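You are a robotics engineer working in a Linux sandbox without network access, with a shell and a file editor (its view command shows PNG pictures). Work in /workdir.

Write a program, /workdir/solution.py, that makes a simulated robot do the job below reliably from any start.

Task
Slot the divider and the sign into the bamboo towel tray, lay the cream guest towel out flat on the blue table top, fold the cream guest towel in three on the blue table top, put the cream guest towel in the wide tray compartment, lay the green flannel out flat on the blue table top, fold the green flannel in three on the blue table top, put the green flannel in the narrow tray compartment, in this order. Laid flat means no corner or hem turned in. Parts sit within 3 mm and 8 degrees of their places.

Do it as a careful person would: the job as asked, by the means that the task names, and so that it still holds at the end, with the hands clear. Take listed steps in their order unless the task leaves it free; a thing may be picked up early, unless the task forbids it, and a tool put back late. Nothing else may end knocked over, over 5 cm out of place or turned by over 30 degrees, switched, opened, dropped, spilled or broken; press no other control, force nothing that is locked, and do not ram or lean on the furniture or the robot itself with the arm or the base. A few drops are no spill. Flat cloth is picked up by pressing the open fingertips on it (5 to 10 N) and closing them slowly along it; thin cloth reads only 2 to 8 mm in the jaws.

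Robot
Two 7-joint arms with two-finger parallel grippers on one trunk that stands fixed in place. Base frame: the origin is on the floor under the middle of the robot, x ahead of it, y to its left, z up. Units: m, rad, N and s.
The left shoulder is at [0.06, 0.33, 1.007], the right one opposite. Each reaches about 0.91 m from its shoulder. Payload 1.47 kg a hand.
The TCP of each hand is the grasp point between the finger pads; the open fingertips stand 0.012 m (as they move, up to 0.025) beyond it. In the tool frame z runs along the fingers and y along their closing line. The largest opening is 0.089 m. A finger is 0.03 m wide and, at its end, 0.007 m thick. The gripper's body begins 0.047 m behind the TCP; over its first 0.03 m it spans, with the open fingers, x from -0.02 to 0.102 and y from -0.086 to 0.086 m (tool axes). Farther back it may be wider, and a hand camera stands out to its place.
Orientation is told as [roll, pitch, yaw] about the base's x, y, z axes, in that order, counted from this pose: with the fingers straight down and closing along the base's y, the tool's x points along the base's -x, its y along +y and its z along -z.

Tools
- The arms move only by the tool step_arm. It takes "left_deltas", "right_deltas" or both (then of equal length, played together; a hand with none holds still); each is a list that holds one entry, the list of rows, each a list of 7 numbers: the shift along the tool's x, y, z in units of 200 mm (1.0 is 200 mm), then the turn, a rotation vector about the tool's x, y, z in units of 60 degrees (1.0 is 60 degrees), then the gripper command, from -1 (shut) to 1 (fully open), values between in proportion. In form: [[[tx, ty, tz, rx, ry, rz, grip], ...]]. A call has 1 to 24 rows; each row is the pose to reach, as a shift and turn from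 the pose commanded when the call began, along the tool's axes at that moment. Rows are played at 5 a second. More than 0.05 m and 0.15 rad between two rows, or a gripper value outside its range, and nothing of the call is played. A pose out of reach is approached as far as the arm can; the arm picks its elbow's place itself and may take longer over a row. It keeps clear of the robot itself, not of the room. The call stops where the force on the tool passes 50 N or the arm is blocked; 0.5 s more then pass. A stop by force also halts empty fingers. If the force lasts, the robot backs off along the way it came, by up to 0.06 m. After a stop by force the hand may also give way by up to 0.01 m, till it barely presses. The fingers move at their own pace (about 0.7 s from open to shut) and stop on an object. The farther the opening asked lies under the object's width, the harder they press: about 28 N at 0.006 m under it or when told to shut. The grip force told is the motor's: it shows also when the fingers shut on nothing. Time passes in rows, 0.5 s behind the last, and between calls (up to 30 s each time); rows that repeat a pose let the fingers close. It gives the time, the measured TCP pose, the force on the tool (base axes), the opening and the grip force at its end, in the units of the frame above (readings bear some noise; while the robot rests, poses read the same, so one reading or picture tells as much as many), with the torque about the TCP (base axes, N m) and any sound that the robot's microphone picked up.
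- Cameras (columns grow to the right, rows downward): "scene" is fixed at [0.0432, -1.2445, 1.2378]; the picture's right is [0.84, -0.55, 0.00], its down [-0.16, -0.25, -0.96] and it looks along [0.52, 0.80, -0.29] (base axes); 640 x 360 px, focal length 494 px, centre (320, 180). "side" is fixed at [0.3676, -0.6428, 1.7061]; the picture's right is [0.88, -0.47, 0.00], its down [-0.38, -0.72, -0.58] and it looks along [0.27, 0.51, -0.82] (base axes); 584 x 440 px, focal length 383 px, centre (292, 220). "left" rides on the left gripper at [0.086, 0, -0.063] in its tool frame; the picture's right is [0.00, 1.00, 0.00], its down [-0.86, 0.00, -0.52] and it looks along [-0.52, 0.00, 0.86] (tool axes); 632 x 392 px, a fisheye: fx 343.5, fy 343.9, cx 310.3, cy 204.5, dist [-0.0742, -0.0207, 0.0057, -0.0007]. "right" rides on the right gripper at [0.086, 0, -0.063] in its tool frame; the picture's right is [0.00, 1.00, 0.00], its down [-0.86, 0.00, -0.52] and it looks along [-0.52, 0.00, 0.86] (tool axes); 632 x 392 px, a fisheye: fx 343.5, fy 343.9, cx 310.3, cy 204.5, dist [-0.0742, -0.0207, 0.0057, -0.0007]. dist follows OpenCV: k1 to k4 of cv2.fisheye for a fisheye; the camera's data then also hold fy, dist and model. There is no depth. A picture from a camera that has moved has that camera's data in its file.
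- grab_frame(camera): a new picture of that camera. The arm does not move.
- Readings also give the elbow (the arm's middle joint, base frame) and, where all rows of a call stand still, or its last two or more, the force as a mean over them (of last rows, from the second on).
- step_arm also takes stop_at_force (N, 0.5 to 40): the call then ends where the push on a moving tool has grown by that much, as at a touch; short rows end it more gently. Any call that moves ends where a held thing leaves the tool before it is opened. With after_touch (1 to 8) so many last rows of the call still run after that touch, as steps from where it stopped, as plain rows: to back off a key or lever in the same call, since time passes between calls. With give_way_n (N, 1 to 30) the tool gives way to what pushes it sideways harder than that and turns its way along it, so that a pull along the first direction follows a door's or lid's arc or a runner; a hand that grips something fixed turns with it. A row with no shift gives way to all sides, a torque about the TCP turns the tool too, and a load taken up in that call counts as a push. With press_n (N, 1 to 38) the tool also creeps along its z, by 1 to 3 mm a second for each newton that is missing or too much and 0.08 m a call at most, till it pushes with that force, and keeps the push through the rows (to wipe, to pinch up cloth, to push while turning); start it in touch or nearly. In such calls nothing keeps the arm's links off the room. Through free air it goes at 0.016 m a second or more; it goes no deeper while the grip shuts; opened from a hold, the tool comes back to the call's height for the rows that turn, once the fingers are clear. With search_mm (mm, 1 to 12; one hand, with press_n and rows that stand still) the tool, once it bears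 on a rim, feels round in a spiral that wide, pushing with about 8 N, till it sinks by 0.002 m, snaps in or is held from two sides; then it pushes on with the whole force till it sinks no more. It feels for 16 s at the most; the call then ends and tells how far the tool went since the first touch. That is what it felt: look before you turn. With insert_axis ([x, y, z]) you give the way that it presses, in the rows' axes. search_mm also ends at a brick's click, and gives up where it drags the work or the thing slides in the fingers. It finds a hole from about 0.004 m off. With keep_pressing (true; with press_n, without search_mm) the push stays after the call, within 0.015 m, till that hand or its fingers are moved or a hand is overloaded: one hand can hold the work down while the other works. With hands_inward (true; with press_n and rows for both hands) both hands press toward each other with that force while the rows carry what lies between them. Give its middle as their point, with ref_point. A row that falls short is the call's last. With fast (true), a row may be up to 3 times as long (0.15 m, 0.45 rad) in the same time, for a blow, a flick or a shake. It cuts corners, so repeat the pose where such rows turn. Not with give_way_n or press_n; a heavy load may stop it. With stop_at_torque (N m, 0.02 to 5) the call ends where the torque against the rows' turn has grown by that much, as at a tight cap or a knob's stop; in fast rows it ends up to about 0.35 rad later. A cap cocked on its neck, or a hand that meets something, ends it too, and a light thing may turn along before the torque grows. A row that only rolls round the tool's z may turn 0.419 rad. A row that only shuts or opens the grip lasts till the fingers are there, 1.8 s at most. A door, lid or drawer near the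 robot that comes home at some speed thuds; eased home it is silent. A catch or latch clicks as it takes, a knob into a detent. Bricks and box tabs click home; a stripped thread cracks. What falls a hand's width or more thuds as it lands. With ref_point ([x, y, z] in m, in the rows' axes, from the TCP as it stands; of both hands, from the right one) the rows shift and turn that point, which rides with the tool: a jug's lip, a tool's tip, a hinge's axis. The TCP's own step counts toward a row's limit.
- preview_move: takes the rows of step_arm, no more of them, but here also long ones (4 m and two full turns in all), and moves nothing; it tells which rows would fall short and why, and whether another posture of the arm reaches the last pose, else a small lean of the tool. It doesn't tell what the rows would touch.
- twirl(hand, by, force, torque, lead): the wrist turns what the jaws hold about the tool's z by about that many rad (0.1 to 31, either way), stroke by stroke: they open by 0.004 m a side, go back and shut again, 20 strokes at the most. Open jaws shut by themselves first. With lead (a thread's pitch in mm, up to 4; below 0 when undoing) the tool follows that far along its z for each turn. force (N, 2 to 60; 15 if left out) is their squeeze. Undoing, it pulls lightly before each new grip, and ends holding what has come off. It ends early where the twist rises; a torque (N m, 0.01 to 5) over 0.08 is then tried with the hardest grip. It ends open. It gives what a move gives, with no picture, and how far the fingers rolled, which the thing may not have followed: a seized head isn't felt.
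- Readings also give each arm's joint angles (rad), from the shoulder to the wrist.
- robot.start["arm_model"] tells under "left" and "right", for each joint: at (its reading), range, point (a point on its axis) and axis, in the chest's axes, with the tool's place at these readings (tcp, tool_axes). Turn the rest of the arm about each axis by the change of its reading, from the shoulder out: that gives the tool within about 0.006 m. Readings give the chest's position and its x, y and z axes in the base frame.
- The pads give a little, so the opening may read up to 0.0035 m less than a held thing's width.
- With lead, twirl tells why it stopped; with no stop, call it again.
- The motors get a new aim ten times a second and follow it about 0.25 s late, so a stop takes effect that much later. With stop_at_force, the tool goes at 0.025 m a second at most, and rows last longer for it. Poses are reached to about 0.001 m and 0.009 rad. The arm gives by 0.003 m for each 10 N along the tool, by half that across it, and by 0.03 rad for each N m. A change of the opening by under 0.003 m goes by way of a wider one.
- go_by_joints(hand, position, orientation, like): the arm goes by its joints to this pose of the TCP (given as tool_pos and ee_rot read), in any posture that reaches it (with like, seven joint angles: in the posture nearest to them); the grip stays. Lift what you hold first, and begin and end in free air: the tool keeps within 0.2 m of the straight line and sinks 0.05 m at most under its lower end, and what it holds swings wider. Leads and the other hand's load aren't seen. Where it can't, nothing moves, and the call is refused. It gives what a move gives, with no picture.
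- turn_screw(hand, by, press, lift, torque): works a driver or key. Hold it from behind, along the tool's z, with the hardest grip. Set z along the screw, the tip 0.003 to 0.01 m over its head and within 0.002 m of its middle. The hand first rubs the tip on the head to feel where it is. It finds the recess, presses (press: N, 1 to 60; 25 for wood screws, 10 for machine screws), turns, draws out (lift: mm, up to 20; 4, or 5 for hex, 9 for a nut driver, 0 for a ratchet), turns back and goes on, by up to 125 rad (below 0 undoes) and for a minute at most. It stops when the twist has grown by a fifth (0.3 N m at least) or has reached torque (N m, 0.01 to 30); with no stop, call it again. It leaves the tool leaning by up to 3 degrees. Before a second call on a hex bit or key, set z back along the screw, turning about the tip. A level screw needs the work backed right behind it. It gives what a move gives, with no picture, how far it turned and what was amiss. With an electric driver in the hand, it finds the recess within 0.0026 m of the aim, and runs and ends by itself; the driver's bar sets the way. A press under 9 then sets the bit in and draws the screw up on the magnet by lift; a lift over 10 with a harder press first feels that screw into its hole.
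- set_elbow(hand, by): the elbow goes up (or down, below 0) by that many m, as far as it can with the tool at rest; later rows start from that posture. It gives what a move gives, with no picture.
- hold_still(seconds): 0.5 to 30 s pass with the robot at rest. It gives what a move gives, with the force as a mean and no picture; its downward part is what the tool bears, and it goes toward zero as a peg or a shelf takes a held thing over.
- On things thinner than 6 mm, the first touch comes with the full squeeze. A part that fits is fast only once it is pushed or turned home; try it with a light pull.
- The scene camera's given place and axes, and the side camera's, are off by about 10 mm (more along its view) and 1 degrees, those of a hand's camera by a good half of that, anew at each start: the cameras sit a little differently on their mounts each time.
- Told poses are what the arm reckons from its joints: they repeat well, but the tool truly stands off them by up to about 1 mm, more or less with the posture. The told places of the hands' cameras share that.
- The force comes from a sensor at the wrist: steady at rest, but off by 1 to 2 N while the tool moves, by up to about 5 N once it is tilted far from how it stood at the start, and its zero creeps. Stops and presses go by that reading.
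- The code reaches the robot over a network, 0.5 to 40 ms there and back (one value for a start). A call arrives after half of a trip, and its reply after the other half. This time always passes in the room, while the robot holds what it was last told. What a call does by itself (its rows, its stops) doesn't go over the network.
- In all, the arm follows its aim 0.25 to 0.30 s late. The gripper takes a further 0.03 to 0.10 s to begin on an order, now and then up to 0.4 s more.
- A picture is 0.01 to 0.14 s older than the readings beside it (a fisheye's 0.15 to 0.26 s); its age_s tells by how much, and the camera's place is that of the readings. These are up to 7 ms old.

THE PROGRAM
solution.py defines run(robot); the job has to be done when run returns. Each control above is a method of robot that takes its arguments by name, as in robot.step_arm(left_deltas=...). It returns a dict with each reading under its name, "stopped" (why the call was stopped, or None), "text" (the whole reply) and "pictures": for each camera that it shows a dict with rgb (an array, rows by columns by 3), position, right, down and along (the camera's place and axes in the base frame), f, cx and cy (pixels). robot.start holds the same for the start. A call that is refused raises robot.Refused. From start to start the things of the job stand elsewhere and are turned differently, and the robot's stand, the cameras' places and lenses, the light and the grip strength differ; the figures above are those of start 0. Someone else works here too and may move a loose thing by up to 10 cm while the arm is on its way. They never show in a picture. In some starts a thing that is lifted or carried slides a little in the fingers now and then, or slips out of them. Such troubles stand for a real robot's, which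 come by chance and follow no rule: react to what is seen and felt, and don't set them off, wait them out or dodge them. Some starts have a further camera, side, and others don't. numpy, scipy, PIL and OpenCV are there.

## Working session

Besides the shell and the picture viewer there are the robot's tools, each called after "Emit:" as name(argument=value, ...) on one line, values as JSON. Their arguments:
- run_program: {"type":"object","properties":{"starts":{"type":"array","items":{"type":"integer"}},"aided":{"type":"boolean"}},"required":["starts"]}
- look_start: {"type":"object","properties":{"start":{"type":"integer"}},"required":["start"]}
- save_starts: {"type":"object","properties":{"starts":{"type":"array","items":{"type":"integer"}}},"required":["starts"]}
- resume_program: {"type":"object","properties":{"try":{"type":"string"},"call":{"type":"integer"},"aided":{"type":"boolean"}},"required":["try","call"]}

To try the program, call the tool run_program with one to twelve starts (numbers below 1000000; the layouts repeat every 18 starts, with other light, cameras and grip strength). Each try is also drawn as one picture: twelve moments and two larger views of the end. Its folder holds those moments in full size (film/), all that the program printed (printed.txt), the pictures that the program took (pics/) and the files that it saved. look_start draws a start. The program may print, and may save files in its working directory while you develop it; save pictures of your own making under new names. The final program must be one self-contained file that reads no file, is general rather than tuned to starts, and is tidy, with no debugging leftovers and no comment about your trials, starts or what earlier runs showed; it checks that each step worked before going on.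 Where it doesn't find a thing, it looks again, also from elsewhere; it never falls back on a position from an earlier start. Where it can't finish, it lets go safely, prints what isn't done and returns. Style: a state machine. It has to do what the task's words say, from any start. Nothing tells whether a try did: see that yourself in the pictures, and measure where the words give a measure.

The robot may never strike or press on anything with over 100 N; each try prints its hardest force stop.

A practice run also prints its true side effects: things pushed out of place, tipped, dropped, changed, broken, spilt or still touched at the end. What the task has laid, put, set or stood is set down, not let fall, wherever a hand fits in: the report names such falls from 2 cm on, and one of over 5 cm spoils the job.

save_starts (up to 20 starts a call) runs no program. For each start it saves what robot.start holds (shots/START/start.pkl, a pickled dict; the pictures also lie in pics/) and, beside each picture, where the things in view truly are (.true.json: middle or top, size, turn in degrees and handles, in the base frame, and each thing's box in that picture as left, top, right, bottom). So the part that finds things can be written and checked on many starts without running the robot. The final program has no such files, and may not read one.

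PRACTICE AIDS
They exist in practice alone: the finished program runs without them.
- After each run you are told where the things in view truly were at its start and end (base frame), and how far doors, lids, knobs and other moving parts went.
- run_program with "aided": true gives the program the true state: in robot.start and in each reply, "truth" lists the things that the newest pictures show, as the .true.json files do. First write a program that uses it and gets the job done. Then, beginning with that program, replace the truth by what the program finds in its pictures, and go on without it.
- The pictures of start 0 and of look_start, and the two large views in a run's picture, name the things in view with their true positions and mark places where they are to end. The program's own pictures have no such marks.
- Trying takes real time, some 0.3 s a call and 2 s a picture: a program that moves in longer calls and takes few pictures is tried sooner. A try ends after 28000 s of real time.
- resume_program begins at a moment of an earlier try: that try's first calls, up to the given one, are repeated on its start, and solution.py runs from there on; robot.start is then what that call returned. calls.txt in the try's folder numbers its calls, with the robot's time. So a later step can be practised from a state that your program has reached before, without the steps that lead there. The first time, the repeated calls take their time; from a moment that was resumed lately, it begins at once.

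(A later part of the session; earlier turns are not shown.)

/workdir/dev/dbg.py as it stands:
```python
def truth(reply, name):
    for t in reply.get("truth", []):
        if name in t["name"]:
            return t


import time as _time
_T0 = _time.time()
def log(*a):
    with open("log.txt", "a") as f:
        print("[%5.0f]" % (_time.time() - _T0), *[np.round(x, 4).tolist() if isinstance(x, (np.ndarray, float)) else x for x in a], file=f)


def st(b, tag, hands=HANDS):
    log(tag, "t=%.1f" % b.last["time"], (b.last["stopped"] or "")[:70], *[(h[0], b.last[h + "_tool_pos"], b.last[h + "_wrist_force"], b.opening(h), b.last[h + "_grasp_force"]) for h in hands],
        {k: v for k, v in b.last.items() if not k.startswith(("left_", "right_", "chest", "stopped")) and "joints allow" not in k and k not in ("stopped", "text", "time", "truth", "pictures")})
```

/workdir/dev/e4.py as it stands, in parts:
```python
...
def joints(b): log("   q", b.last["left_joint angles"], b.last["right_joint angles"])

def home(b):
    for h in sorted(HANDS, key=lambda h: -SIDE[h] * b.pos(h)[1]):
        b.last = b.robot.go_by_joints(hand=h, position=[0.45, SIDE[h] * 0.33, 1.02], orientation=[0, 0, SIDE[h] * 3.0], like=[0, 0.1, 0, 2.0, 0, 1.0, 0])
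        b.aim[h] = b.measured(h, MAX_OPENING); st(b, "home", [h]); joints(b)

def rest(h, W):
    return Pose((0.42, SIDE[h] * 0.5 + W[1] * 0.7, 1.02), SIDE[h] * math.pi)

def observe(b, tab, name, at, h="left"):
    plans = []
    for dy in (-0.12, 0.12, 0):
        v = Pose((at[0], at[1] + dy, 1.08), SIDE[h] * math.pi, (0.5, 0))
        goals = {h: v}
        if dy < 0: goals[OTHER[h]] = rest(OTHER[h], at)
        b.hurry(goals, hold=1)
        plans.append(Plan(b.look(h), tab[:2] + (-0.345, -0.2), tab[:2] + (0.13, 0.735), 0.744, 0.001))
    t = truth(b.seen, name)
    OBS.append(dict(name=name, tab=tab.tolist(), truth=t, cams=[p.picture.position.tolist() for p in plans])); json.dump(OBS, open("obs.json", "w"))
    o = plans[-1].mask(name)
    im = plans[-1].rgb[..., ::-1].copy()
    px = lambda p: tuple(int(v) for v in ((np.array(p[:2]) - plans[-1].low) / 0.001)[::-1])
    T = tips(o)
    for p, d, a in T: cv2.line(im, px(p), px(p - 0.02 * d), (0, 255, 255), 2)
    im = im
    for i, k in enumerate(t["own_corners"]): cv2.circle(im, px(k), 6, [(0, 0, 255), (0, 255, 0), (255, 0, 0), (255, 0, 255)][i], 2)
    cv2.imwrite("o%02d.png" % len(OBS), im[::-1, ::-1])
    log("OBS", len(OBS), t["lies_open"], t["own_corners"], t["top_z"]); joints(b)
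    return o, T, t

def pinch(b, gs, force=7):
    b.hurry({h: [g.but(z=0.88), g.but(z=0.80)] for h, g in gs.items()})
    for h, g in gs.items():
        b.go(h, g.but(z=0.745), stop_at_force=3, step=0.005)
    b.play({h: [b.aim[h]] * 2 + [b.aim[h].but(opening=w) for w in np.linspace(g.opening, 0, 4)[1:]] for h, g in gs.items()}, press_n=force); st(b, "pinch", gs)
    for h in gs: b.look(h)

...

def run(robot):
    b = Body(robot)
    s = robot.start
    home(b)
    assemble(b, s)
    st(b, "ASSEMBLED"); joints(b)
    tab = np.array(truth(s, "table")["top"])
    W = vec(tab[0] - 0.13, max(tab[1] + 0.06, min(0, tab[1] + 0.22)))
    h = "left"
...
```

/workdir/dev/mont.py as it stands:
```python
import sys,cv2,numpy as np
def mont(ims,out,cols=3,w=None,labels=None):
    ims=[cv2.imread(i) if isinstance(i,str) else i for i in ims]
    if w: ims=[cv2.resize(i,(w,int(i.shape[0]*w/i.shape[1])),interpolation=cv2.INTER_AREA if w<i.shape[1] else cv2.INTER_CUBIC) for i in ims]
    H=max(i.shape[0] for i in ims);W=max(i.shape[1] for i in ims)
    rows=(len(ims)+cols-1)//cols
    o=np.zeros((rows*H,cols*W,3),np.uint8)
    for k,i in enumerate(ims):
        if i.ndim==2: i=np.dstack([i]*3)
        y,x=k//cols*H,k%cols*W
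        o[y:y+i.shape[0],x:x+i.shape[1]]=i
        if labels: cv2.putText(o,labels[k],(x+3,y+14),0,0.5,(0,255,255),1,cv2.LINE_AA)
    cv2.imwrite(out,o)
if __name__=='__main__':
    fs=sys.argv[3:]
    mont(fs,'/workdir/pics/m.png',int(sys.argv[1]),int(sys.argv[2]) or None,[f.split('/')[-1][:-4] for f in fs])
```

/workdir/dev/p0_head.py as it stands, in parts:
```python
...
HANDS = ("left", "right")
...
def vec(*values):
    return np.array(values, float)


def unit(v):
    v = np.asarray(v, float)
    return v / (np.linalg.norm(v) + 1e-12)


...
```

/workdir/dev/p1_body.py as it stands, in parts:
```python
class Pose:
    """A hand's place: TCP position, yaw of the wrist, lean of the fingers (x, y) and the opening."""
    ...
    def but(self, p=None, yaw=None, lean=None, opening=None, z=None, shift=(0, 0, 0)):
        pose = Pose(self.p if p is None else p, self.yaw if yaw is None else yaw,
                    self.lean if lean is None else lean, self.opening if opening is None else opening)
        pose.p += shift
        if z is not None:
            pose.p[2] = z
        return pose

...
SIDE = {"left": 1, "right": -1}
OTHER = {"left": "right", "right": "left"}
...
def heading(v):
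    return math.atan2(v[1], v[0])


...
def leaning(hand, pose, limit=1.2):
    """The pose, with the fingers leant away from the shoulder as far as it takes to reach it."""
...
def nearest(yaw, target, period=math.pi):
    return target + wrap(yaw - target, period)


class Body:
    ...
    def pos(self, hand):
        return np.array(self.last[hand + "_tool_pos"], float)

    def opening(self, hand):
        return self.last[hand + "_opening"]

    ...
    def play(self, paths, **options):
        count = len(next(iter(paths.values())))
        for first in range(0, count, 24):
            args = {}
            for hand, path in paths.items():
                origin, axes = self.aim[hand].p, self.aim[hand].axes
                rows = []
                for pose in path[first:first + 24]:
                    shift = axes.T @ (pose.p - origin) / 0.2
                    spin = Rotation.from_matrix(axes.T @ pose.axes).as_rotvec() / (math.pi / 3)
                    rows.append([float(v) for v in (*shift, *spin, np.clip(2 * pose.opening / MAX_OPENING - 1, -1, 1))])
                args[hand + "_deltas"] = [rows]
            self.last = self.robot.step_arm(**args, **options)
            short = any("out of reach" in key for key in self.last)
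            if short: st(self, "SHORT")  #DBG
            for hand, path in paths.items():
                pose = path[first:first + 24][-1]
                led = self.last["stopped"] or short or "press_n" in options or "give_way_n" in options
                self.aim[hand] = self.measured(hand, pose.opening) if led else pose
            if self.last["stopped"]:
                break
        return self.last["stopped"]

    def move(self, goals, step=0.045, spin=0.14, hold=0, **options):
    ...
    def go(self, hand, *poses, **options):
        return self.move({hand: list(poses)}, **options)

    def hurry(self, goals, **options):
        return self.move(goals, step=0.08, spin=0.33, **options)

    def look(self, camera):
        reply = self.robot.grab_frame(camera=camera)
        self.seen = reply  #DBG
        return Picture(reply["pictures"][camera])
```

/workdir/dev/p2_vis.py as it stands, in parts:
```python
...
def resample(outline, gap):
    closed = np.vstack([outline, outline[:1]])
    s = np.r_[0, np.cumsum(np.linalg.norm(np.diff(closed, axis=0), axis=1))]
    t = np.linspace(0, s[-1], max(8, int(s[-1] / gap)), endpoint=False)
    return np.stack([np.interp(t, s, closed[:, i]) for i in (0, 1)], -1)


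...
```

View /workdir/pics/m.png

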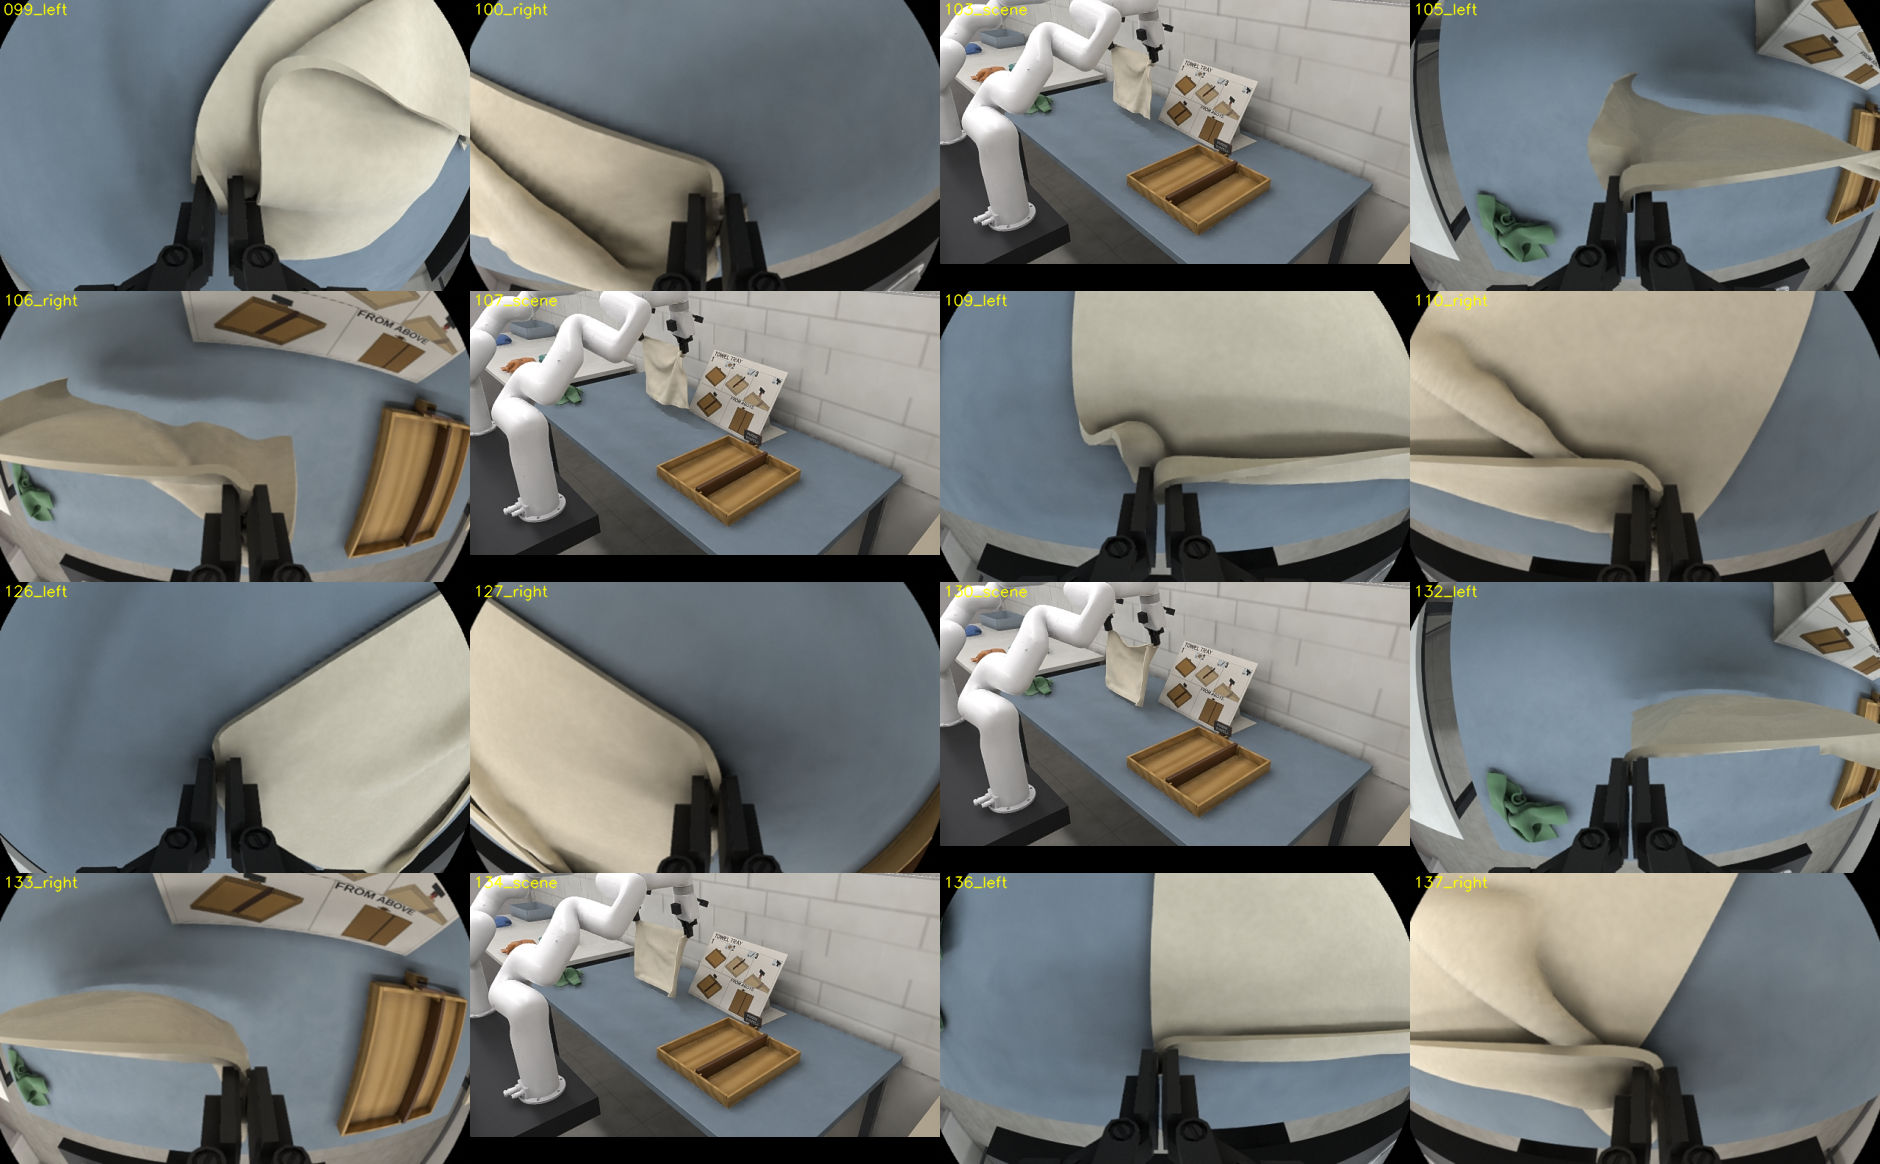

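```bash
cd /workdir; python3 - <<'EOF'
s=open('dev/p1_body.py').read()
s=s.replace('''            if self.last["stopped"]:
                break
        return self.last["stopped"]''','''            if self.last["stopped"] or short:
                return self.last["stopped"] or "fell short"
        return None''')
open('dev/p1_body.py','w').write(s)
s=open('dev/e4.py').read()
s=s[:s.index('def run(robot)')]
s=s.replace('for dy in (-0.12, 0.12, 0):','for dy in (0,):').replace('Pose((at[0], at[1] + dy, 1.08), SIDE[h] * math.pi, (0.5, 0))','Pose((at[0] - 0.06, at[1] + dy, 1.18), SIDE[h] * math.pi, (0.36, 0))').replace('if dy < 0: goals','goals')
s=s.replace('SIDE[h] * 0.5 + W[1] * 0.7','SIDE[h] * 0.55 + min(0, W[1]) * 0.5').replace('tab[:2] + (0.13, 0.735)','tab[:2] + (0.13, 0.52)').replace('; joints(b)\n    return','\n    return')
open('dev/ex_common.py','w').write(s)
EOF
cat > dev/e5.py <<'EOF'
def run(robot):
    b = Body(robot)
    tab = vec(0.67, -0.2, 0.74); W = vec(0.54, 0.0); name = "cream"
    o, T, t = observe(b, tab, name, W)
    K = np.array(t["own_corners"])[:, :2]
    far = np.argsort(-K[:, 0])[:2]; i, j = sorted(far, key=lambda i: -K[i, 1])
    gs = {}
    for h, a, c in (("left", i, j), ("right", j, i)):
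        q = min(T, key=lambda q: np.linalg.norm(q[0] - K[a]))
        oc = resample(o, 0.001); k = np.argmin(np.linalg.norm(oc - q[0], axis=1))
        u = max([unit(oc[(k + s * 60) % len(oc)] - oc[(k + s * 8) % len(oc)]) for s in (1, -1)], key=lambda u: u @ (K[c] - K[a]))
        n = vec(-u[1], u[0]); n *= np.sign(n @ (K.mean(0) - K[a]))
        xy = K[a] + 0.02 * u + 0.018 * n
        gs[h] = leaning(h, Pose((*xy, 0.77), nearest(heading(u), SIDE[h] * 1.5 * math.pi), opening=0.04))
    pinch(b, gs)
    P = lambda x, z, s, o=0, lean=0: {h: leaning(h, Pose((x, W[1] + SIDE[h] * s / 2, z), SIDE[h] * 1.5 * math.pi, (lean, 0), opening=o)) for h in HANDS}
    x0 = tab[0] + 0.05; z0 = 1.07
    b.move(P(b.pos("left")[0] - 0.03, 0.9, 0.34)); b.move(P(x0, z0, 0.34), hold=4); st(b, "up")
    f0 = None
    for s in np.arange(0.34, 0.45, 0.015):
        b.move(P(x0, z0, s), hold=3)
        f = np.array([b.last[h + "_mean force"][1] for h in HANDS]); f0 = f if f0 is None else f0
        log(s, f - f0, [b.opening(h) for h in HANDS])
        if (f - f0)[1] - (f - f0)[0] > 3: break
    b.look("scene"); b.look("left"); log(truth(b.seen, name)["own_corners"])
    s -= 0.012
    x1 = tab[0] - 0.28
    ways = [P(x0 - 0.1, z0 - 0.06, s), P(x1 + 0.03, 0.79, s), P(x1, 0.772, s)]
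    b.move({h: [w[h] for w in ways] for h in HANDS}, step=0.03); st(b, "laid"); b.look("left"); b.look("right")
    b.move(P(x1, 0.772, s, 0.03)); b.move(P(x1 - 0.02, 0.82, s, 0.03))
    observe(b, tab, name, W)
EOF
cat > dev/mk.sh <<'EOF'
#!/bin/bash
cd /workdir; cat dev/p0_head.py dev/p1_body.py dev/p2_vis.py dev/dbg.py dev/ex_common.py dev/$1.py > solution.py; python3 -c "import solution"; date
EOF
cat > dev/last.sh <<'EOF'
#!/bin/bash
R=$(ls -d /workdir/runs/* | tail -1); echo $R; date
cat $R/log.txt | cut -c1-${3:-230}
python3 /workdir/dev/mont.py ${1:-4} ${2:-420} $(ls $R/pics/*.png | grep -v /000_) $(ls $R/o*.png | tail -1)
EOF
chmod +x dev/mk.sh; dev/mk.sh e5; tail -3 runs/005_start12/calls.txt
```

```text
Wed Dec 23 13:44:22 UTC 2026
121 182.5 s grab_frame
122 183.8 s step_arm
123 183.8 s grab_frame
```

Emit:
resume_program(try="runs/005_start12", call=122, aided=true)

```text
start 12: the program ran to its end; ended at 221 s after 23 calls; force stops 0; side effects: none; picture: runs/006_start12/film.png
truly, at the start (base frame, m): dark divider middle [0.613, -0.244, 0.762], turned -145.0 degrees; towel sign middle [0.69, 0.005, 0.78], turned -105.0 degrees; cream guest towel middle [0.665, 0.202, 0.763], its own corners [[0.668, 0.283, 0.743], [0.597, 0.205, 0.743], [0.61, 0.065, 0.743], [0.667, 0.285, 0.78]], 23% lying open; blue table top top [0.67, -0.2, 0.74], turned -90.0 degrees; wide tray compartment top [0.565, -0.508, 0.746], turned -90.0 degrees; green flannel middle [0.487, 0.152, 0.763], its own corners [[0.524, 0.133, 0.745], [0.467, 0.056, 0.748], [0.415, 0.081, 0.747], [0.577, 0.188, 0.757]], 28% lying open; narrow tray compartment top [0.565, -0.669, 0.746], turned -90.0 degrees
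truly, at the end (base frame, m): dark divider middle [0.566, -0.6, 0.768], turned -90.0 degrees; towel sign middle [0.747, -0.519, 0.786], turned -90.0 degrees; cream guest towel middle [0.494, 0.0, 0.744], its own corners [[0.601, 0.209, 0.743], [0.364, 0.206, 0.748], [0.36, -0.205, 0.752], [0.565, -0.206, 0.743]], 88% lying open; blue table top top [0.67, -0.2, 0.74], turned -90.0 degrees; wide tray compartment top [0.566, -0.507, 0.746], turned -90.0 degrees; green flannel middle [0.478, 0.419, 0.761], its own corners [[0.515, 0.421, 0.76], [0.454, 0.317, 0.752], [0.4, 0.351, 0.749], [0.56, 0.437, 0.745]], 29% lying open; narrow tray compartment top [0.566, -0.668, 0.746], turned -90.0 degrees; bamboo towel tray middle [0.58, -0.575, 0.76], turned -90.0 degrees
```

```bash
cd /workdir; dev/last.sh 5 380
```

```text
/workdir/runs/006_start12
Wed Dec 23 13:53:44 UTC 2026
[  419] OBS 1 0.86 [[0.361, 0.185, 0.747], [0.634, 0.168, 0.744], [0.532, -0.232, 0.743], [0.331, -0.203, 0.752]] 0.772
[  448] pinch t=200.1  ('l', [0.6181, 0.1479, 0.7689], [-0.8, 0.2, 7.2], 0.006, 10.3) ('r', [0.5267, -0.2052, 0.7682], [0.6, 0.7, 6.7], 0.006, 9.9) {}
[  465] up t=205.5  ('l', [0.718, 0.1707, 1.064], [0.1, -0.4, 0.0], 0.0048, 25.1) ('r', [0.72, -0.169, 1.0634], [-0.2, 0.2, 0.0], 0.0043, 24.5) {}
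[  468] 0.34 [0.0, 0.0] [0.0048, 0.0043]
[  472] 0.355 [0.09, 0.1] [0.0048, 0.0043]
[  476] 0.37 [0.06, -0.2] [0.0048, 0.0043]
[  480] 0.385 [-2.11, 2.02] [0.0048, 0.0043]
[  481] [[0.708, 0.207, 0.792], [0.722, 0.21, 1.04], [0.724, -0.209, 1.038], [0.719, -0.202, 0.793]]
[  494] laid t=214.7  ('l', [0.3901, 0.1862, 0.7696], [1.6, 0.5, 6.4], 0.0048, 25.1) ('r', [0.3903, -0.1862, 0.7705], [1.8, 0.5, 7.1], 0.0048, 24.9) {}
[  508] OBS 2 0.88 [[0.601, 0.209, 0.743], [0.364, 0.206, 0.748], [0.36, -0.205, 0.752], [0.565, -0.206, 0.743]] 0.757
```

View /workdir/pics/m.png

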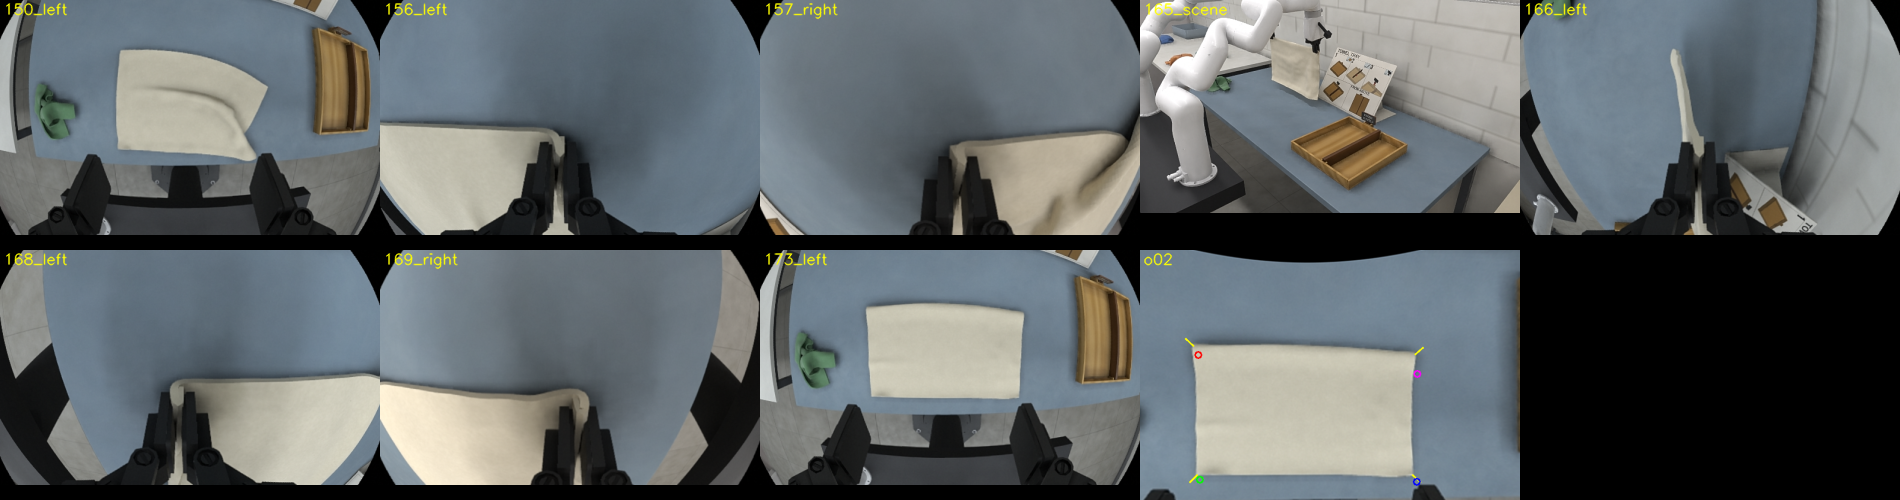

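```bash
cd /workdir; python3 - <<'EOF'
s=open('dev/e5.py').read()
s=s[:s.index('    f0 = None')]
s+='''    s = 0.372; x0 = tab[0] + 0.07; x1 = tab[0] - 0.28
    def lay(clear, kind):
        z0 = 1.014 + clear
        b.move(P(x0 - 0.1, z0 + 0.02, s)); b.move(P(x0, z0, s), step=0.025, hold=4)
        D = x0 - x1; H = z0 - 0.778
        if kind == "accel": u = np.cumsum([0.015, 0.045, 0.07, 0.07, 0.06, 0.045, 0.03, 0.015])
        elif kind == "slow": u = np.cumsum([0.015] * 10 + [0.02] * 10)
        else: u = np.cumsum([0.03, 0.09, 0.1, 0.07, 0.04, 0.02])
        u = u / u[-1]
        rows = [P(x0 - D * v, z0 - H * np.interp(v, [0, 0.35, 0.6, 0.85, 1], [0, 0.14, 0.4, 0.76, 1]), s) for v in u]
        b.play({h: [r[h] for r in rows] for h in HANDS}, fast=True)
        b.look("side"); t = truth(b.seen, name); log(clear, kind, t["lies_open"], t["own_corners"], t["top_z"], b.opening("left"), b.opening("right"))
    for c, k in ((0.06, "slow"), (0.06, "accel"), (0.06, "fast"), (0.03, "accel"), (0.01, "slow"), (0.01, "accel")): lay(c, k)
    b.move(P(x1, 0.778, s, 0.03)); b.move(P(x1 - 0.02, 0.82, s, 0.03))
    for h, sgn, dist, zz in (("right", -1, 0.268, 0.783), ("left", 1, 0.277, 0.79)):
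        o, T, t = observe(b, tab, name, W, h)
        K = np.array(t["own_corners"])[:, :2]
        E = K[np.argsort(-sgn * K[:, 1])[:2]]; u = unit(E[0] - E[1]); n = vec(-u[1], u[0]); n *= -sgn * np.sign(n[1]); m = E.mean(0)
        g = Pose((*(m + 0.022 * n), 0.8), nearest(heading(u), SIDE[h] * math.pi), opening=0.036)
        b.hurry({h: g}); b.go(h, g.but(z=0.78)); b.go(h, g.but(z=0.745), stop_at_force=3, step=0.005); g = b.aim[h]
        b.play({h: [g] * 2 + [g.but(opening=w, shift=(*(n * (0.036 - w) / 2), 0)) for w in np.linspace(0.036, 0, 7)[1:]] + [g.but(opening=0, shift=(*(n * 0.018), 0))]}, press_n=7); st(b, "pinch", [h]); b.look(h)
        g = b.aim[h]; D = dist - 0.04 - 0.03
        rows = [g.but(shift=(*(n * D * (1 - math.cos(a)) / 2), 0.065 * math.sin(a) + (zz - g.p[2]) * a / math.pi)) for a in np.linspace(0, math.pi, 15)[1:]]
        b.play({h: rows[:8]}); b.look("side"); b.play({h: rows[8:]}); st(b, "over", [h]); b.look(h)
        b.go(h, b.aim[h].but(opening=0.03)); b.go(h, b.aim[h].but(shift=(*(0.025 * n), 0.04)))
    h = "right"
    o, T, t = observe(b, tab, name, W, h)
    c = np.array(t["centre"])
    pinch(b, {h: Pose((c[0], c[1], 0.8), -math.pi, opening=0.08)}, 9)
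    g = b.aim[h]
    b.go(h, g.but(z=0.92)); b.look("scene"); b.look(h); log(truth(b.seen, name))
    b.go(h, g.but(shift=(0, 0, 0.003)), step=0.02); b.go(h, b.aim[h].but(opening=0.08)); b.go(h, b.aim[h].but(z=0.85))
    observe(b, tab, name, W, h)
'''
open('dev/e6.py','w').write(s)
EOF
dev/mk.sh e6
```

```text
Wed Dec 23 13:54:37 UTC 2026
```

Emit:
resume_program(try="runs/005_start12", call=122, aided=true)

```text
start 12: the program ran to its end; ended at 311 s after 76 calls; force stops 0; side effects: none; picture: runs/007_start12/film.png
truly, at the start (base frame, m): dark divider middle [0.613, -0.244, 0.762], turned -145.0 degrees; towel sign middle [0.69, 0.005, 0.78], turned -105.0 degrees; cream guest towel middle [0.665, 0.202, 0.763], its own corners [[0.668, 0.283, 0.743], [0.597, 0.205, 0.743], [0.61, 0.065, 0.743], [0.667, 0.285, 0.78]], 23% lying open; blue table top top [0.67, -0.2, 0.74], turned -90.0 degrees; wide tray compartment top [0.565, -0.508, 0.746], turned -90.0 degrees; green flannel middle [0.487, 0.152, 0.763], its own corners [[0.524, 0.133, 0.745], [0.467, 0.056, 0.748], [0.415, 0.081, 0.747], [0.577, 0.188, 0.757]], 28% lying open; narrow tray compartment top [0.565, -0.669, 0.746], turned -90.0 degrees
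truly, at the end (base frame, m): dark divider middle [0.566, -0.6, 0.768], turned -90.0 degrees; towel sign middle [0.747, -0.519, 0.786], turned -90.0 degrees; cream guest towel middle [0.497, 0.004, 0.762], its own corners [[0.621, -0.058, 0.743], [0.44, 0.06, 0.774], [0.454, -0.055, 0.769], [0.53, -0.057, 0.743]], 22% lying open; blue table top top [0.67, -0.2, 0.74], turned -90.0 degrees; wide tray compartment top [0.566, -0.507, 0.746], turned -90.0 degrees; green flannel middle [0.478, 0.419, 0.761], its own corners [[0.515, 0.421, 0.76], [0.454, 0.317, 0.752], [0.4, 0.351, 0.749], [0.56, 0.437, 0.745]], 29% lying open; narrow tray compartment top [0.566, -0.668, 0.746], turned -90.0 degrees
```

```bash
cd /workdir; dev/last.sh 5 380 330; R=$(ls -d runs/* | tail -1); python3 dev/mont.py 5 380 $(ls $R/pics/*.png | tail -13) $(ls $R/o*.png | tail -2)
```

```text
/workdir/runs/007_start12
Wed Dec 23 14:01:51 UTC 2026
[    2] OBS 1 0.86 [[0.361, 0.185, 0.747], [0.634, 0.168, 0.744], [0.532, -0.232, 0.743], [0.331, -0.203, 0.752]] 0.772
[   37] pinch t=200.1  ('l', [0.617, 0.1475, 0.7695], [0.3, -0.5, 7.4], 0.0067, 9.8) ('r', [0.5264, -0.2054, 0.7683], [0.2, 0.3, 6.7], 0.006, 9.5) {}
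[   52] up t=204.7  ('l', [0.7194, 0.1704, 1.0646], [0.1, -0.3, 0.0], 0.0043, 25.3) ('r', [0.7202, -0.1715, 1.0628], [0.1, 0.3, -0.3], 0.0043, 24.9) {}
[   73] 0.06 slow 0.79 [[0.591, 0.21, 0.743], [0.39, 0.207, 0.751], [0.39, -0.204, 0.748], [0.566, -0.205, 0.743]] 0.769 0.0043 0.0043
[   96] 0.06 accel 0.79 [[0.553, 0.206, 0.745], [0.389, 0.206, 0.751], [0.389, -0.203, 0.749], [0.565, -0.204, 0.743]] 0.769 0.0043 0.0043
[  123] 0.06 fast 0.81 [[0.56, 0.206, 0.745], [0.39, 0.206, 0.75], [0.39, -0.203, 0.749], [0.615, -0.199, 0.744]] 0.768 0.0043 0.0043
[  149] 0.03 accel 0.94 [[0.628, 0.215, 0.743], [0.389, 0.205, 0.751], [0.389, -0.203, 0.749], [0.635, -0.203, 0.745]] 0.767 0.0043 0.0043
[  183] 0.01 slow 0.94 [[0.627, 0.216, 0.743], [0.389, 0.205, 0.751], [0.389, -0.202, 0.749], [0.635, -0.202, 0.745]] 0.766 0.0043 0.0043
[  212] 0.01 accel 0.93 [[0.626, 0.217, 0.743], [0.39, 0.205, 0.75], [0.39, -0.202, 0.749], [0.635, -0.201, 0.745]] 0.766 0.0043 0.0043
[  220] OBS 2 0.99 [[0.627, 0.216, 0.744], [0.353, 0.205, 0.748], [0.363, -0.202, 0.752], [0.636, -0.201, 0.745]] 0.752
[  234] pinch t=265.9  ('r', [0.4999, -0.1618, 0.769], [-0.1, -1.9, 6.5], 0.006, 4.7) {}
[  250] over t=270.6  ('r', [0.4968, 0.0369, 0.7799], [0.2, 0.6, 0.9], 0.0053, 3.5) {}
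[  261] OBS 3 0.66 [[0.626, 0.21, 0.744], [0.358, 0.202, 0.748], [0.439, -0.055, 0.767], [0.54, -0.078, 0.755]] 0.777
[  274] pinch t=281.9  ('l', [0.4922, 0.1674, 0.769], [-1.0, 2.3, 7.9], 0.006, 5.9) {}
[  293] over t=286.5  ('l', [0.4969, -0.0401, 0.787], [-0.3, 0.2, 2.2], 0.0043, 24.3) {}
[  308] OBS 4 0.32 [[0.558, 0.041, 0.759], [0.438, 0.059, 0.765], [0.441, -0.056, 0.769], [0.54, -0.08, 0.752]] 0.788
[  340] pinch t=299.9  ('r', [0.4962, -0.0003, 0.775], [-0.1, -1.7, 10.1], 0.0221, 24.0) {}
[  352] {'name': 'cream guest towel', 'centre': [0.495, 0.004, 0.87], 'corners': [[0.599, -0.04, 0.826], [0.557, 0.058, 0.807], [0.4, 0.06, 0.843], [0.411, -0.019, 0.844]], 'top_z': 0.933, 'own_corners': [[0.599, -0.04, 0.826], [0.456, 0.052, 0.904], [0.457, -0.049, 0.865], [0.519, -0.036, 0.845]], 'lies_open': 0.15}
[  382] OBS 5 0.22 [[0.621, -0.058, 0.743], [0.44, 0.06, 0.774], [0.454, -0.055, 0.769], [0.53, -0.057, 0.743]] 0.797
```

View /workdir/pics/m.png

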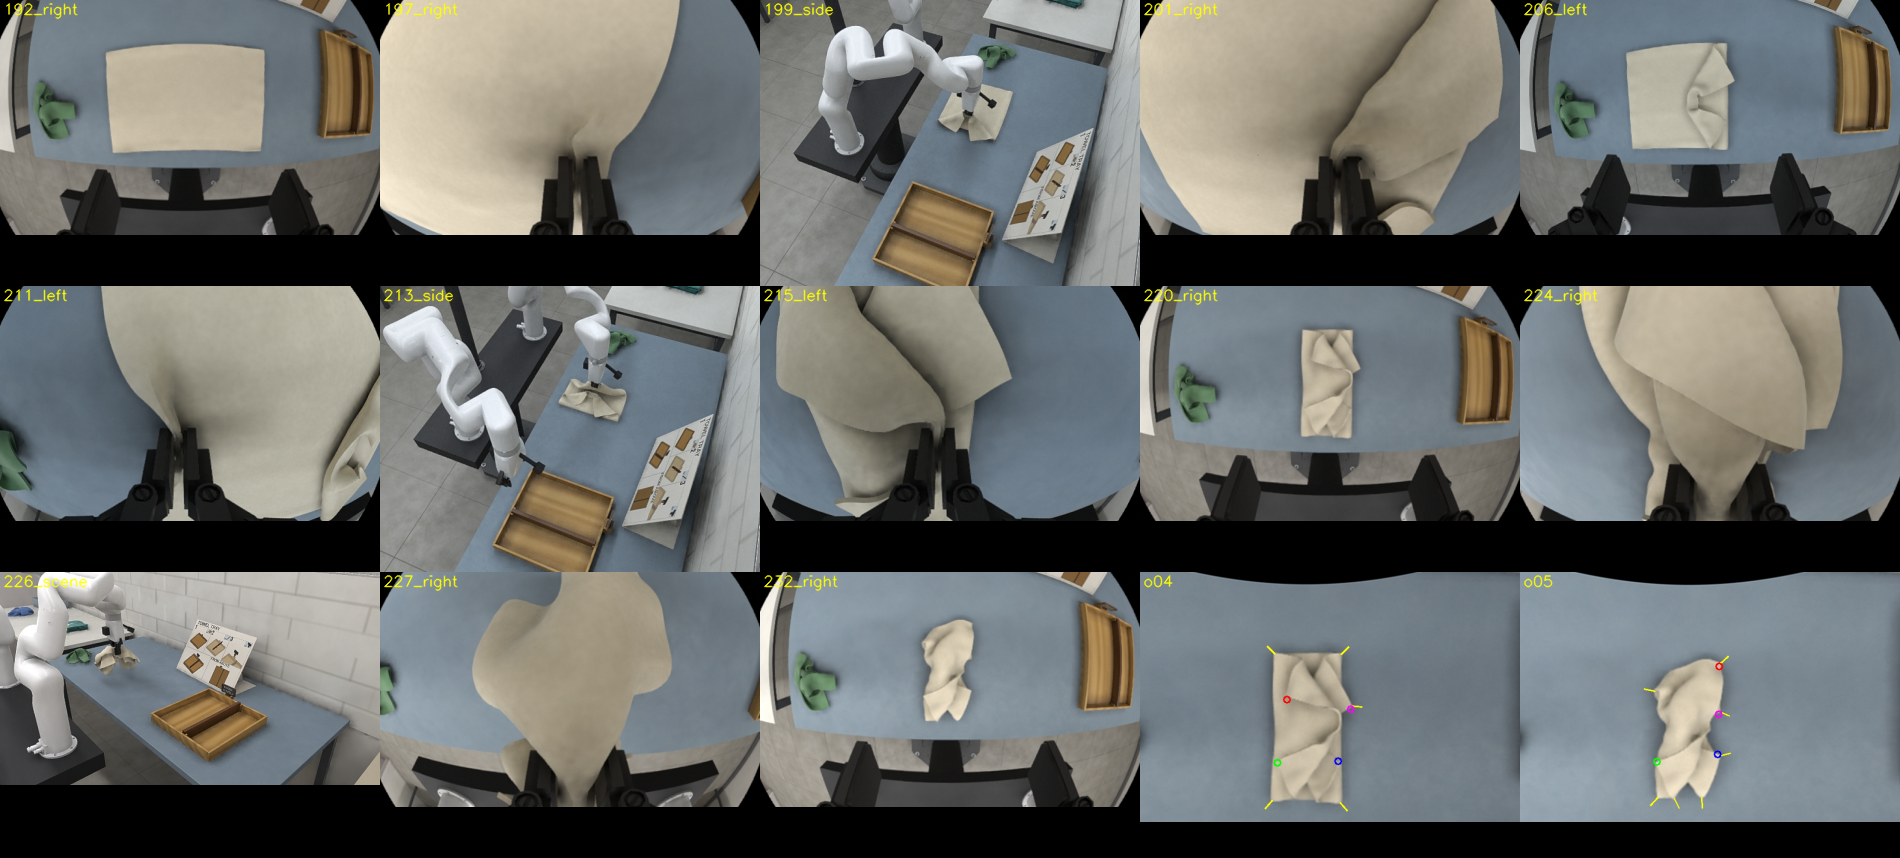

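```bash
cd /workdir
cat >> dev/ex_common.py <<'EOF'
def hem_pinch(b, gs, n, force=7):
    b.hurry({h: [g.but(z=0.88), g.but(z=0.79)] for h, g in gs.items()})
    b.move({h: g.but(z=g.p[2]) for h, g in gs.items()}, step=0.01)
    w0 = next(iter(gs.values())).opening
    b.play({h: [b.aim[h]] * 4 + [b.aim[h].but(opening=w, shift=(*(n * (w0 - w) / 2), 0)) for w in list(np.linspace(w0, 0, 7)[1:]) + [0]] for h in gs}, press_n=force); st(b, "pinch", gs)
    for h in gs: b.look(h)

def fold(b, tab, name, W, sgn, D, zz, H):
    own = "left" if sgn > 0 else "right"
    o, T, t = observe(b, tab, name, W, own)
    K = np.array(t["own_corners"])[:, :2]
    E = K[np.argsort(-sgn * K[:, 1])[:2]]; E = E[np.argsort(-E[:, 0])]; u = unit(E[0] - E[1]); n = vec(-u[1], u[0]); n *= -sgn * np.sign(n[1])
    gs = {h: leaning(h, Pose((*(e + 0.02 * n + k * 0.022 * u), 0.772), nearest(heading(u), SIDE[h] * math.pi), opening=0.036)) for h, e, k in ((own, E[0], -1), (OTHER[own], E[1], 1))}
    hem_pinch(b, gs, n)
    b.play({h: [g.but(shift=(*(n * D * (1 - math.cos(a)) / 2), H * math.sin(a) + (zz - g.p[2]) * a / math.pi)) for a in np.linspace(0, math.pi, 15)[1:]] for h, g in b.aim.items()})
    st(b, "over"); b.look(own)
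    b.move({h: g.but(opening=0.03) for h, g in b.aim.items()}); b.move({h: [g.but(shift=(*(0.02 * n), 0.03)), g.but(z=0.88)] for h, g in b.aim.items()})

def transfer(b, tab, name, W, dy):
    h = "right"
    o, T, t = observe(b, tab, name, W, h)
    K = np.array(t["corners"])[:, :2]; K = K[np.argsort(K[:, 0])]
    m = K[:2].mean(0); n = unit(K[2:].mean(0) - m)
    hem_pinch(b, {h: Pose((*(m + 0.03 * n), 0.785), nearest(heading(n) + math.pi / 2, -1.5 * math.pi), opening=0.06)}, n, 9)
    g = b.aim[h]; R = 0.235
    arc = lambda g, n: [leaning(h, g.but(shift=(*(n * R * (1 - math.cos(a))), R * math.sin(a)))) for a in np.linspace(0, math.pi / 2, 14)]
    b.go(h, *arc(g, n)[1:]); b.go(h, b.aim[h].but(shift=(0, 0, 0.07))); b.look(h); b.look("scene"); log(truth(b.seen, name)); st(b, "up", [h])
    e = Pose((tab[0] - 0.105 - 0.14 + 0.05, tab[1] + dy, g.p[2] + 0.012), -1.5 * math.pi, opening=0)
    path = arc(e, vec(1, 0))[::-1]
    b.go(h, path[0].but(shift=(-0.02, 0, 0.07)), step=0.025, hold=3); b.look("scene"); b.look(h)
    b.go(h, path[0].but(shift=(-0.005, 0, 0.025)), step=0.02); b.look("scene"); log(truth(b.seen, name))
    b.go(h, *[p.but(shift=(0, 0, 0.02 * (1 - i / 12))) for i, p in enumerate(path[1:])]); st(b, "laid", [h]); b.look(h)
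    b.go(h, b.aim[h].but(opening=0.06)); b.go(h, b.aim[h].but(z=0.9))
    b.hurry({h: Pose((tab[0] - 0.16, tab[1] + dy, 1.05), -math.pi, (0.36, 0))}); b.look(h); log(truth(b.seen, name), truth(b.seen, "wide"))

EOF
python3 - <<'EOF'
s=open('dev/e6.py').read()
s=s[:s.index('    for c, k in ((0.06')]
s+='''    lay(0.01, "slow")
    b.move(P(x1, 0.778, s, 0.03)); b.move(P(x1 - 0.02, 0.82, s, 0.03))
    fold(b, tab, name, W, -1, 0.195, 0.783, 0.075)
    fold(b, tab, name, W, 1, 0.205, 0.79, 0.075)
    transfer(b, tab, name, W, -0.308)
'''
open('dev/e7.py','w').write(s)
EOF
dev/mk.sh e7
```

```text
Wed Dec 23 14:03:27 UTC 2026
```

Emit:
resume_program(try="runs/005_start12", call=122, aided=true)

```text
start 12: the program ran to its end; ended at 280 s after 59 calls; force stops 0; side effects: none; picture: runs/008_start12/film.png
truly, at the start (base frame, m): dark divider middle [0.613, -0.244, 0.762], turned -145.0 degrees; towel sign middle [0.69, 0.005, 0.78], turned -105.0 degrees; cream guest towel middle [0.665, 0.202, 0.763], its own corners [[0.668, 0.283, 0.743], [0.597, 0.205, 0.743], [0.61, 0.065, 0.743], [0.667, 0.285, 0.78]], 23% lying open; blue table top top [0.67, -0.2, 0.74], turned -90.0 degrees; wide tray compartment top [0.565, -0.508, 0.746], turned -90.0 degrees; green flannel middle [0.487, 0.152, 0.763], its own corners [[0.524, 0.133, 0.745], [0.467, 0.056, 0.748], [0.415, 0.081, 0.747], [0.577, 0.188, 0.757]], 28% lying open; narrow tray compartment top [0.565, -0.669, 0.746], turned -90.0 degrees
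truly, at the end (base frame, m): dark divider middle [0.566, -0.6, 0.768], turned -90.0 degrees; towel sign middle [0.747, -0.519, 0.786], turned -90.0 degrees; cream guest towel middle [0.509, -0.501, 0.768], its own corners [[0.624, -0.57, 0.749], [0.47, -0.586, 0.781], [0.44, -0.481, 0.797], [0.603, -0.457, 0.767]], 21% lying open; blue table top top [0.67, -0.2, 0.74], turned -90.0 degrees; wide tray compartment top [0.566, -0.507, 0.746], turned -90.0 degrees; green flannel middle [0.478, 0.419, 0.761], its own corners [[0.515, 0.421, 0.76], [0.454, 0.317, 0.752], [0.4, 0.351, 0.749], [0.56, 0.437, 0.745]], 29% lying open; narrow tray compartment top [0.566, -0.668, 0.746], turned -90.0 degrees; bamboo towel tray middle [0.58, -0.575, 0.76], turned -90.0 degrees
```

```bash
cd /workdir; dev/last.sh 5 380 400; R=$(ls -d runs/* | tail -1); python3 dev/mont.py 4 470 $(ls $R/pics/*.png | tail -16)
```

```text
/workdir/runs/008_start12
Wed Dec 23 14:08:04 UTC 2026
[    2] OBS 1 0.86 [[0.361, 0.185, 0.747], [0.634, 0.168, 0.744], [0.532, -0.232, 0.743], [0.331, -0.203, 0.752]] 0.772
[   34] pinch t=200.1  ('l', [0.6181, 0.1479, 0.7689], [-0.8, 0.2, 7.2], 0.006, 10.3) ('r', [0.5267, -0.2052, 0.7682], [0.6, 0.7, 6.7], 0.006, 9.9) {}
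[   48] up t=204.8  ('l', [0.7173, 0.171, 1.0643], [0.1, 0.0, -0.3], 0.0048, 25.1) ('r', [0.7198, -0.1693, 1.0631], [-0.2, 0.3, -0.1], 0.0043, 24.5) {}
[   70] 0.01 slow 0.9 [[0.627, 0.208, 0.746], [0.389, 0.205, 0.75], [0.39, -0.206, 0.749], [0.624, -0.209, 0.745]] 0.769 0.0043 0.0048
[   78] OBS 2 0.99 [[0.627, 0.208, 0.746], [0.353, 0.206, 0.748], [0.356, -0.205, 0.752], [0.624, -0.209, 0.745]] 0.752
[   95] pinch t=224.8  ('r', [0.6028, -0.1722, 0.7686], [-0.6, -2.1, 6.7], 0.006, 5.6) ('l', [0.3784, -0.1698, 0.7696], [0.5, -1.6, 6.5], 0.0031, 24.9) {}
[  108] over t=228.3  ('l', [0.3796, 0.0279, 0.7793], [-0.6, 0.2, 1.4], 0.0029, 24.7) ('r', [0.603, 0.0243, 0.7793], [-0.2, 0.5, 1.4], 0.0055, 4.5) {}
[  121] OBS 3 0.66 [[0.623, 0.201, 0.747], [0.347, 0.189, 0.748], [0.351, 0.049, 0.755], [0.626, 0.06, 0.756]] 0.759
[  135] pinch t=242.6  ('l', [0.6023, 0.167, 0.769], [-0.6, 1.8, 6.8], 0.0065, 3.2) ('r', [0.3692, 0.1559, 0.7683], [0.1, 2.0, 6.8], 0.0072, 6.4) {}
[  146] over t=246.0  ('l', [0.6095, -0.0394, 0.7866], [0.1, -0.4, 0.9], 0.0065, 3.8) ('r', [0.3767, -0.0519, 0.7852], [0.1, -0.5, 0.5], 0.006, 4.1) {}
[  155] OBS 4 0.34 [[0.636, -0.074, 0.763], [0.358, -0.089, 0.766], [0.352, 0.026, 0.761], [0.625, 0.036, 0.76]] 0.767
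[  169] pinch t=258.0  ('r', [0.4147, -0.0193, 0.7733], [-3.2, 1.0, 9.9], 0.0127, 22.9) {}
[  190] SHORT t=263.7  ('l', [0.4204, 0.5483, 1.016], [0.2, -0.1, 0.4], 0.0888, 0.0) ('r', [0.6505, -0.0109, 1.0381], [0.1, 0.1, -0.6], 0.0127, 22.6) {'right hand out of reach, approached as far as the arm can': 'row 2 (row 2: the arm is stretched; short by 0.033 m and 0.0 rad)'}
[  192] {'name': 'cream guest towel', 'centre': [0.656, -0.006, 0.923], 'corners': [[0.69, -0.08, 0.797], [0.683, 0.043, 0.788], [0.612, 0.04, 1.019], [0.625, -0.067, 1.028]], 'top_z': 1.041, 'own_corners': [[0.69, -0.08, 0.797], [0.625, -0.067, 1.028], [0.623, 0.021, 1.024], [0.681, 0.033, 0.791]], 'lies_open': 0.07}
[  192] up t=263.7  ('r', [0.6505, -0.0109, 1.0381], [0.1, 0.1, -0.6], 0.0127, 22.6) {'right hand out of reach, approached as far as the arm can': 'row 2 (row 2: the arm is stretched; short by 0.033 m and 0.0 rad)'}
[  213] SHORT t=270.5  ('l', [0.4204, 0.5482, 1.0161], [0.2, 0.2, 0.3], 0.0888, 0.0) ('r', [0.6899, -0.5065, 1.0887], [-0.6, 0.1, -0.6], 0.0125, 22.3) {'right hand out of reach, approached as far as the arm can': 'row 1 (row 1: the arm is stretched; short by 0.016 m and 0.0 rad)'}
[  213] {'name': 'cream guest towel', 'centre': [0.701, -0.504, 0.973], 'corners': [[0.734, -0.458, 0.838], [0.654, -0.455, 1.067], [0.664, -0.563, 1.08], [0.735, -0.585, 0.85]], 'top_z': 1.092, 'own_corners': [[0.735, -0.585, 0.85], [0.664, -0.563, 1.08], [0.664, -0.475, 1.073], [0.731, -0.466, 0.841]], 'lies_open': 0.08}
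[  226] laid t=273.9  ('r', [0.4788, -0.508, 0.7932], [-2.8, 2.2, 17.4], 0.0125, 22.1) {}
[  245] {'name': 'cream guest towel', 'centre': [0.509, -0.501, 0.768], 'corners': [[0.624, -0.57, 0.749], [0.608, -0.444, 0.761], [0.439, -0.456, 0.791], [0.47, -0.586, 0.781]], 'top_z': 0.813, 'own_corners': [[0.624, -0.57, 0.749], [0.47, -0.586, 0.781], [0.44, -0.481, 0.797], [0.603, -0.457, 0.767]], 'lies_open': 0.21} {'name': 'wide tray compartment', 'top': [0.566, -0.507, 0.746], 'size': [0.
```

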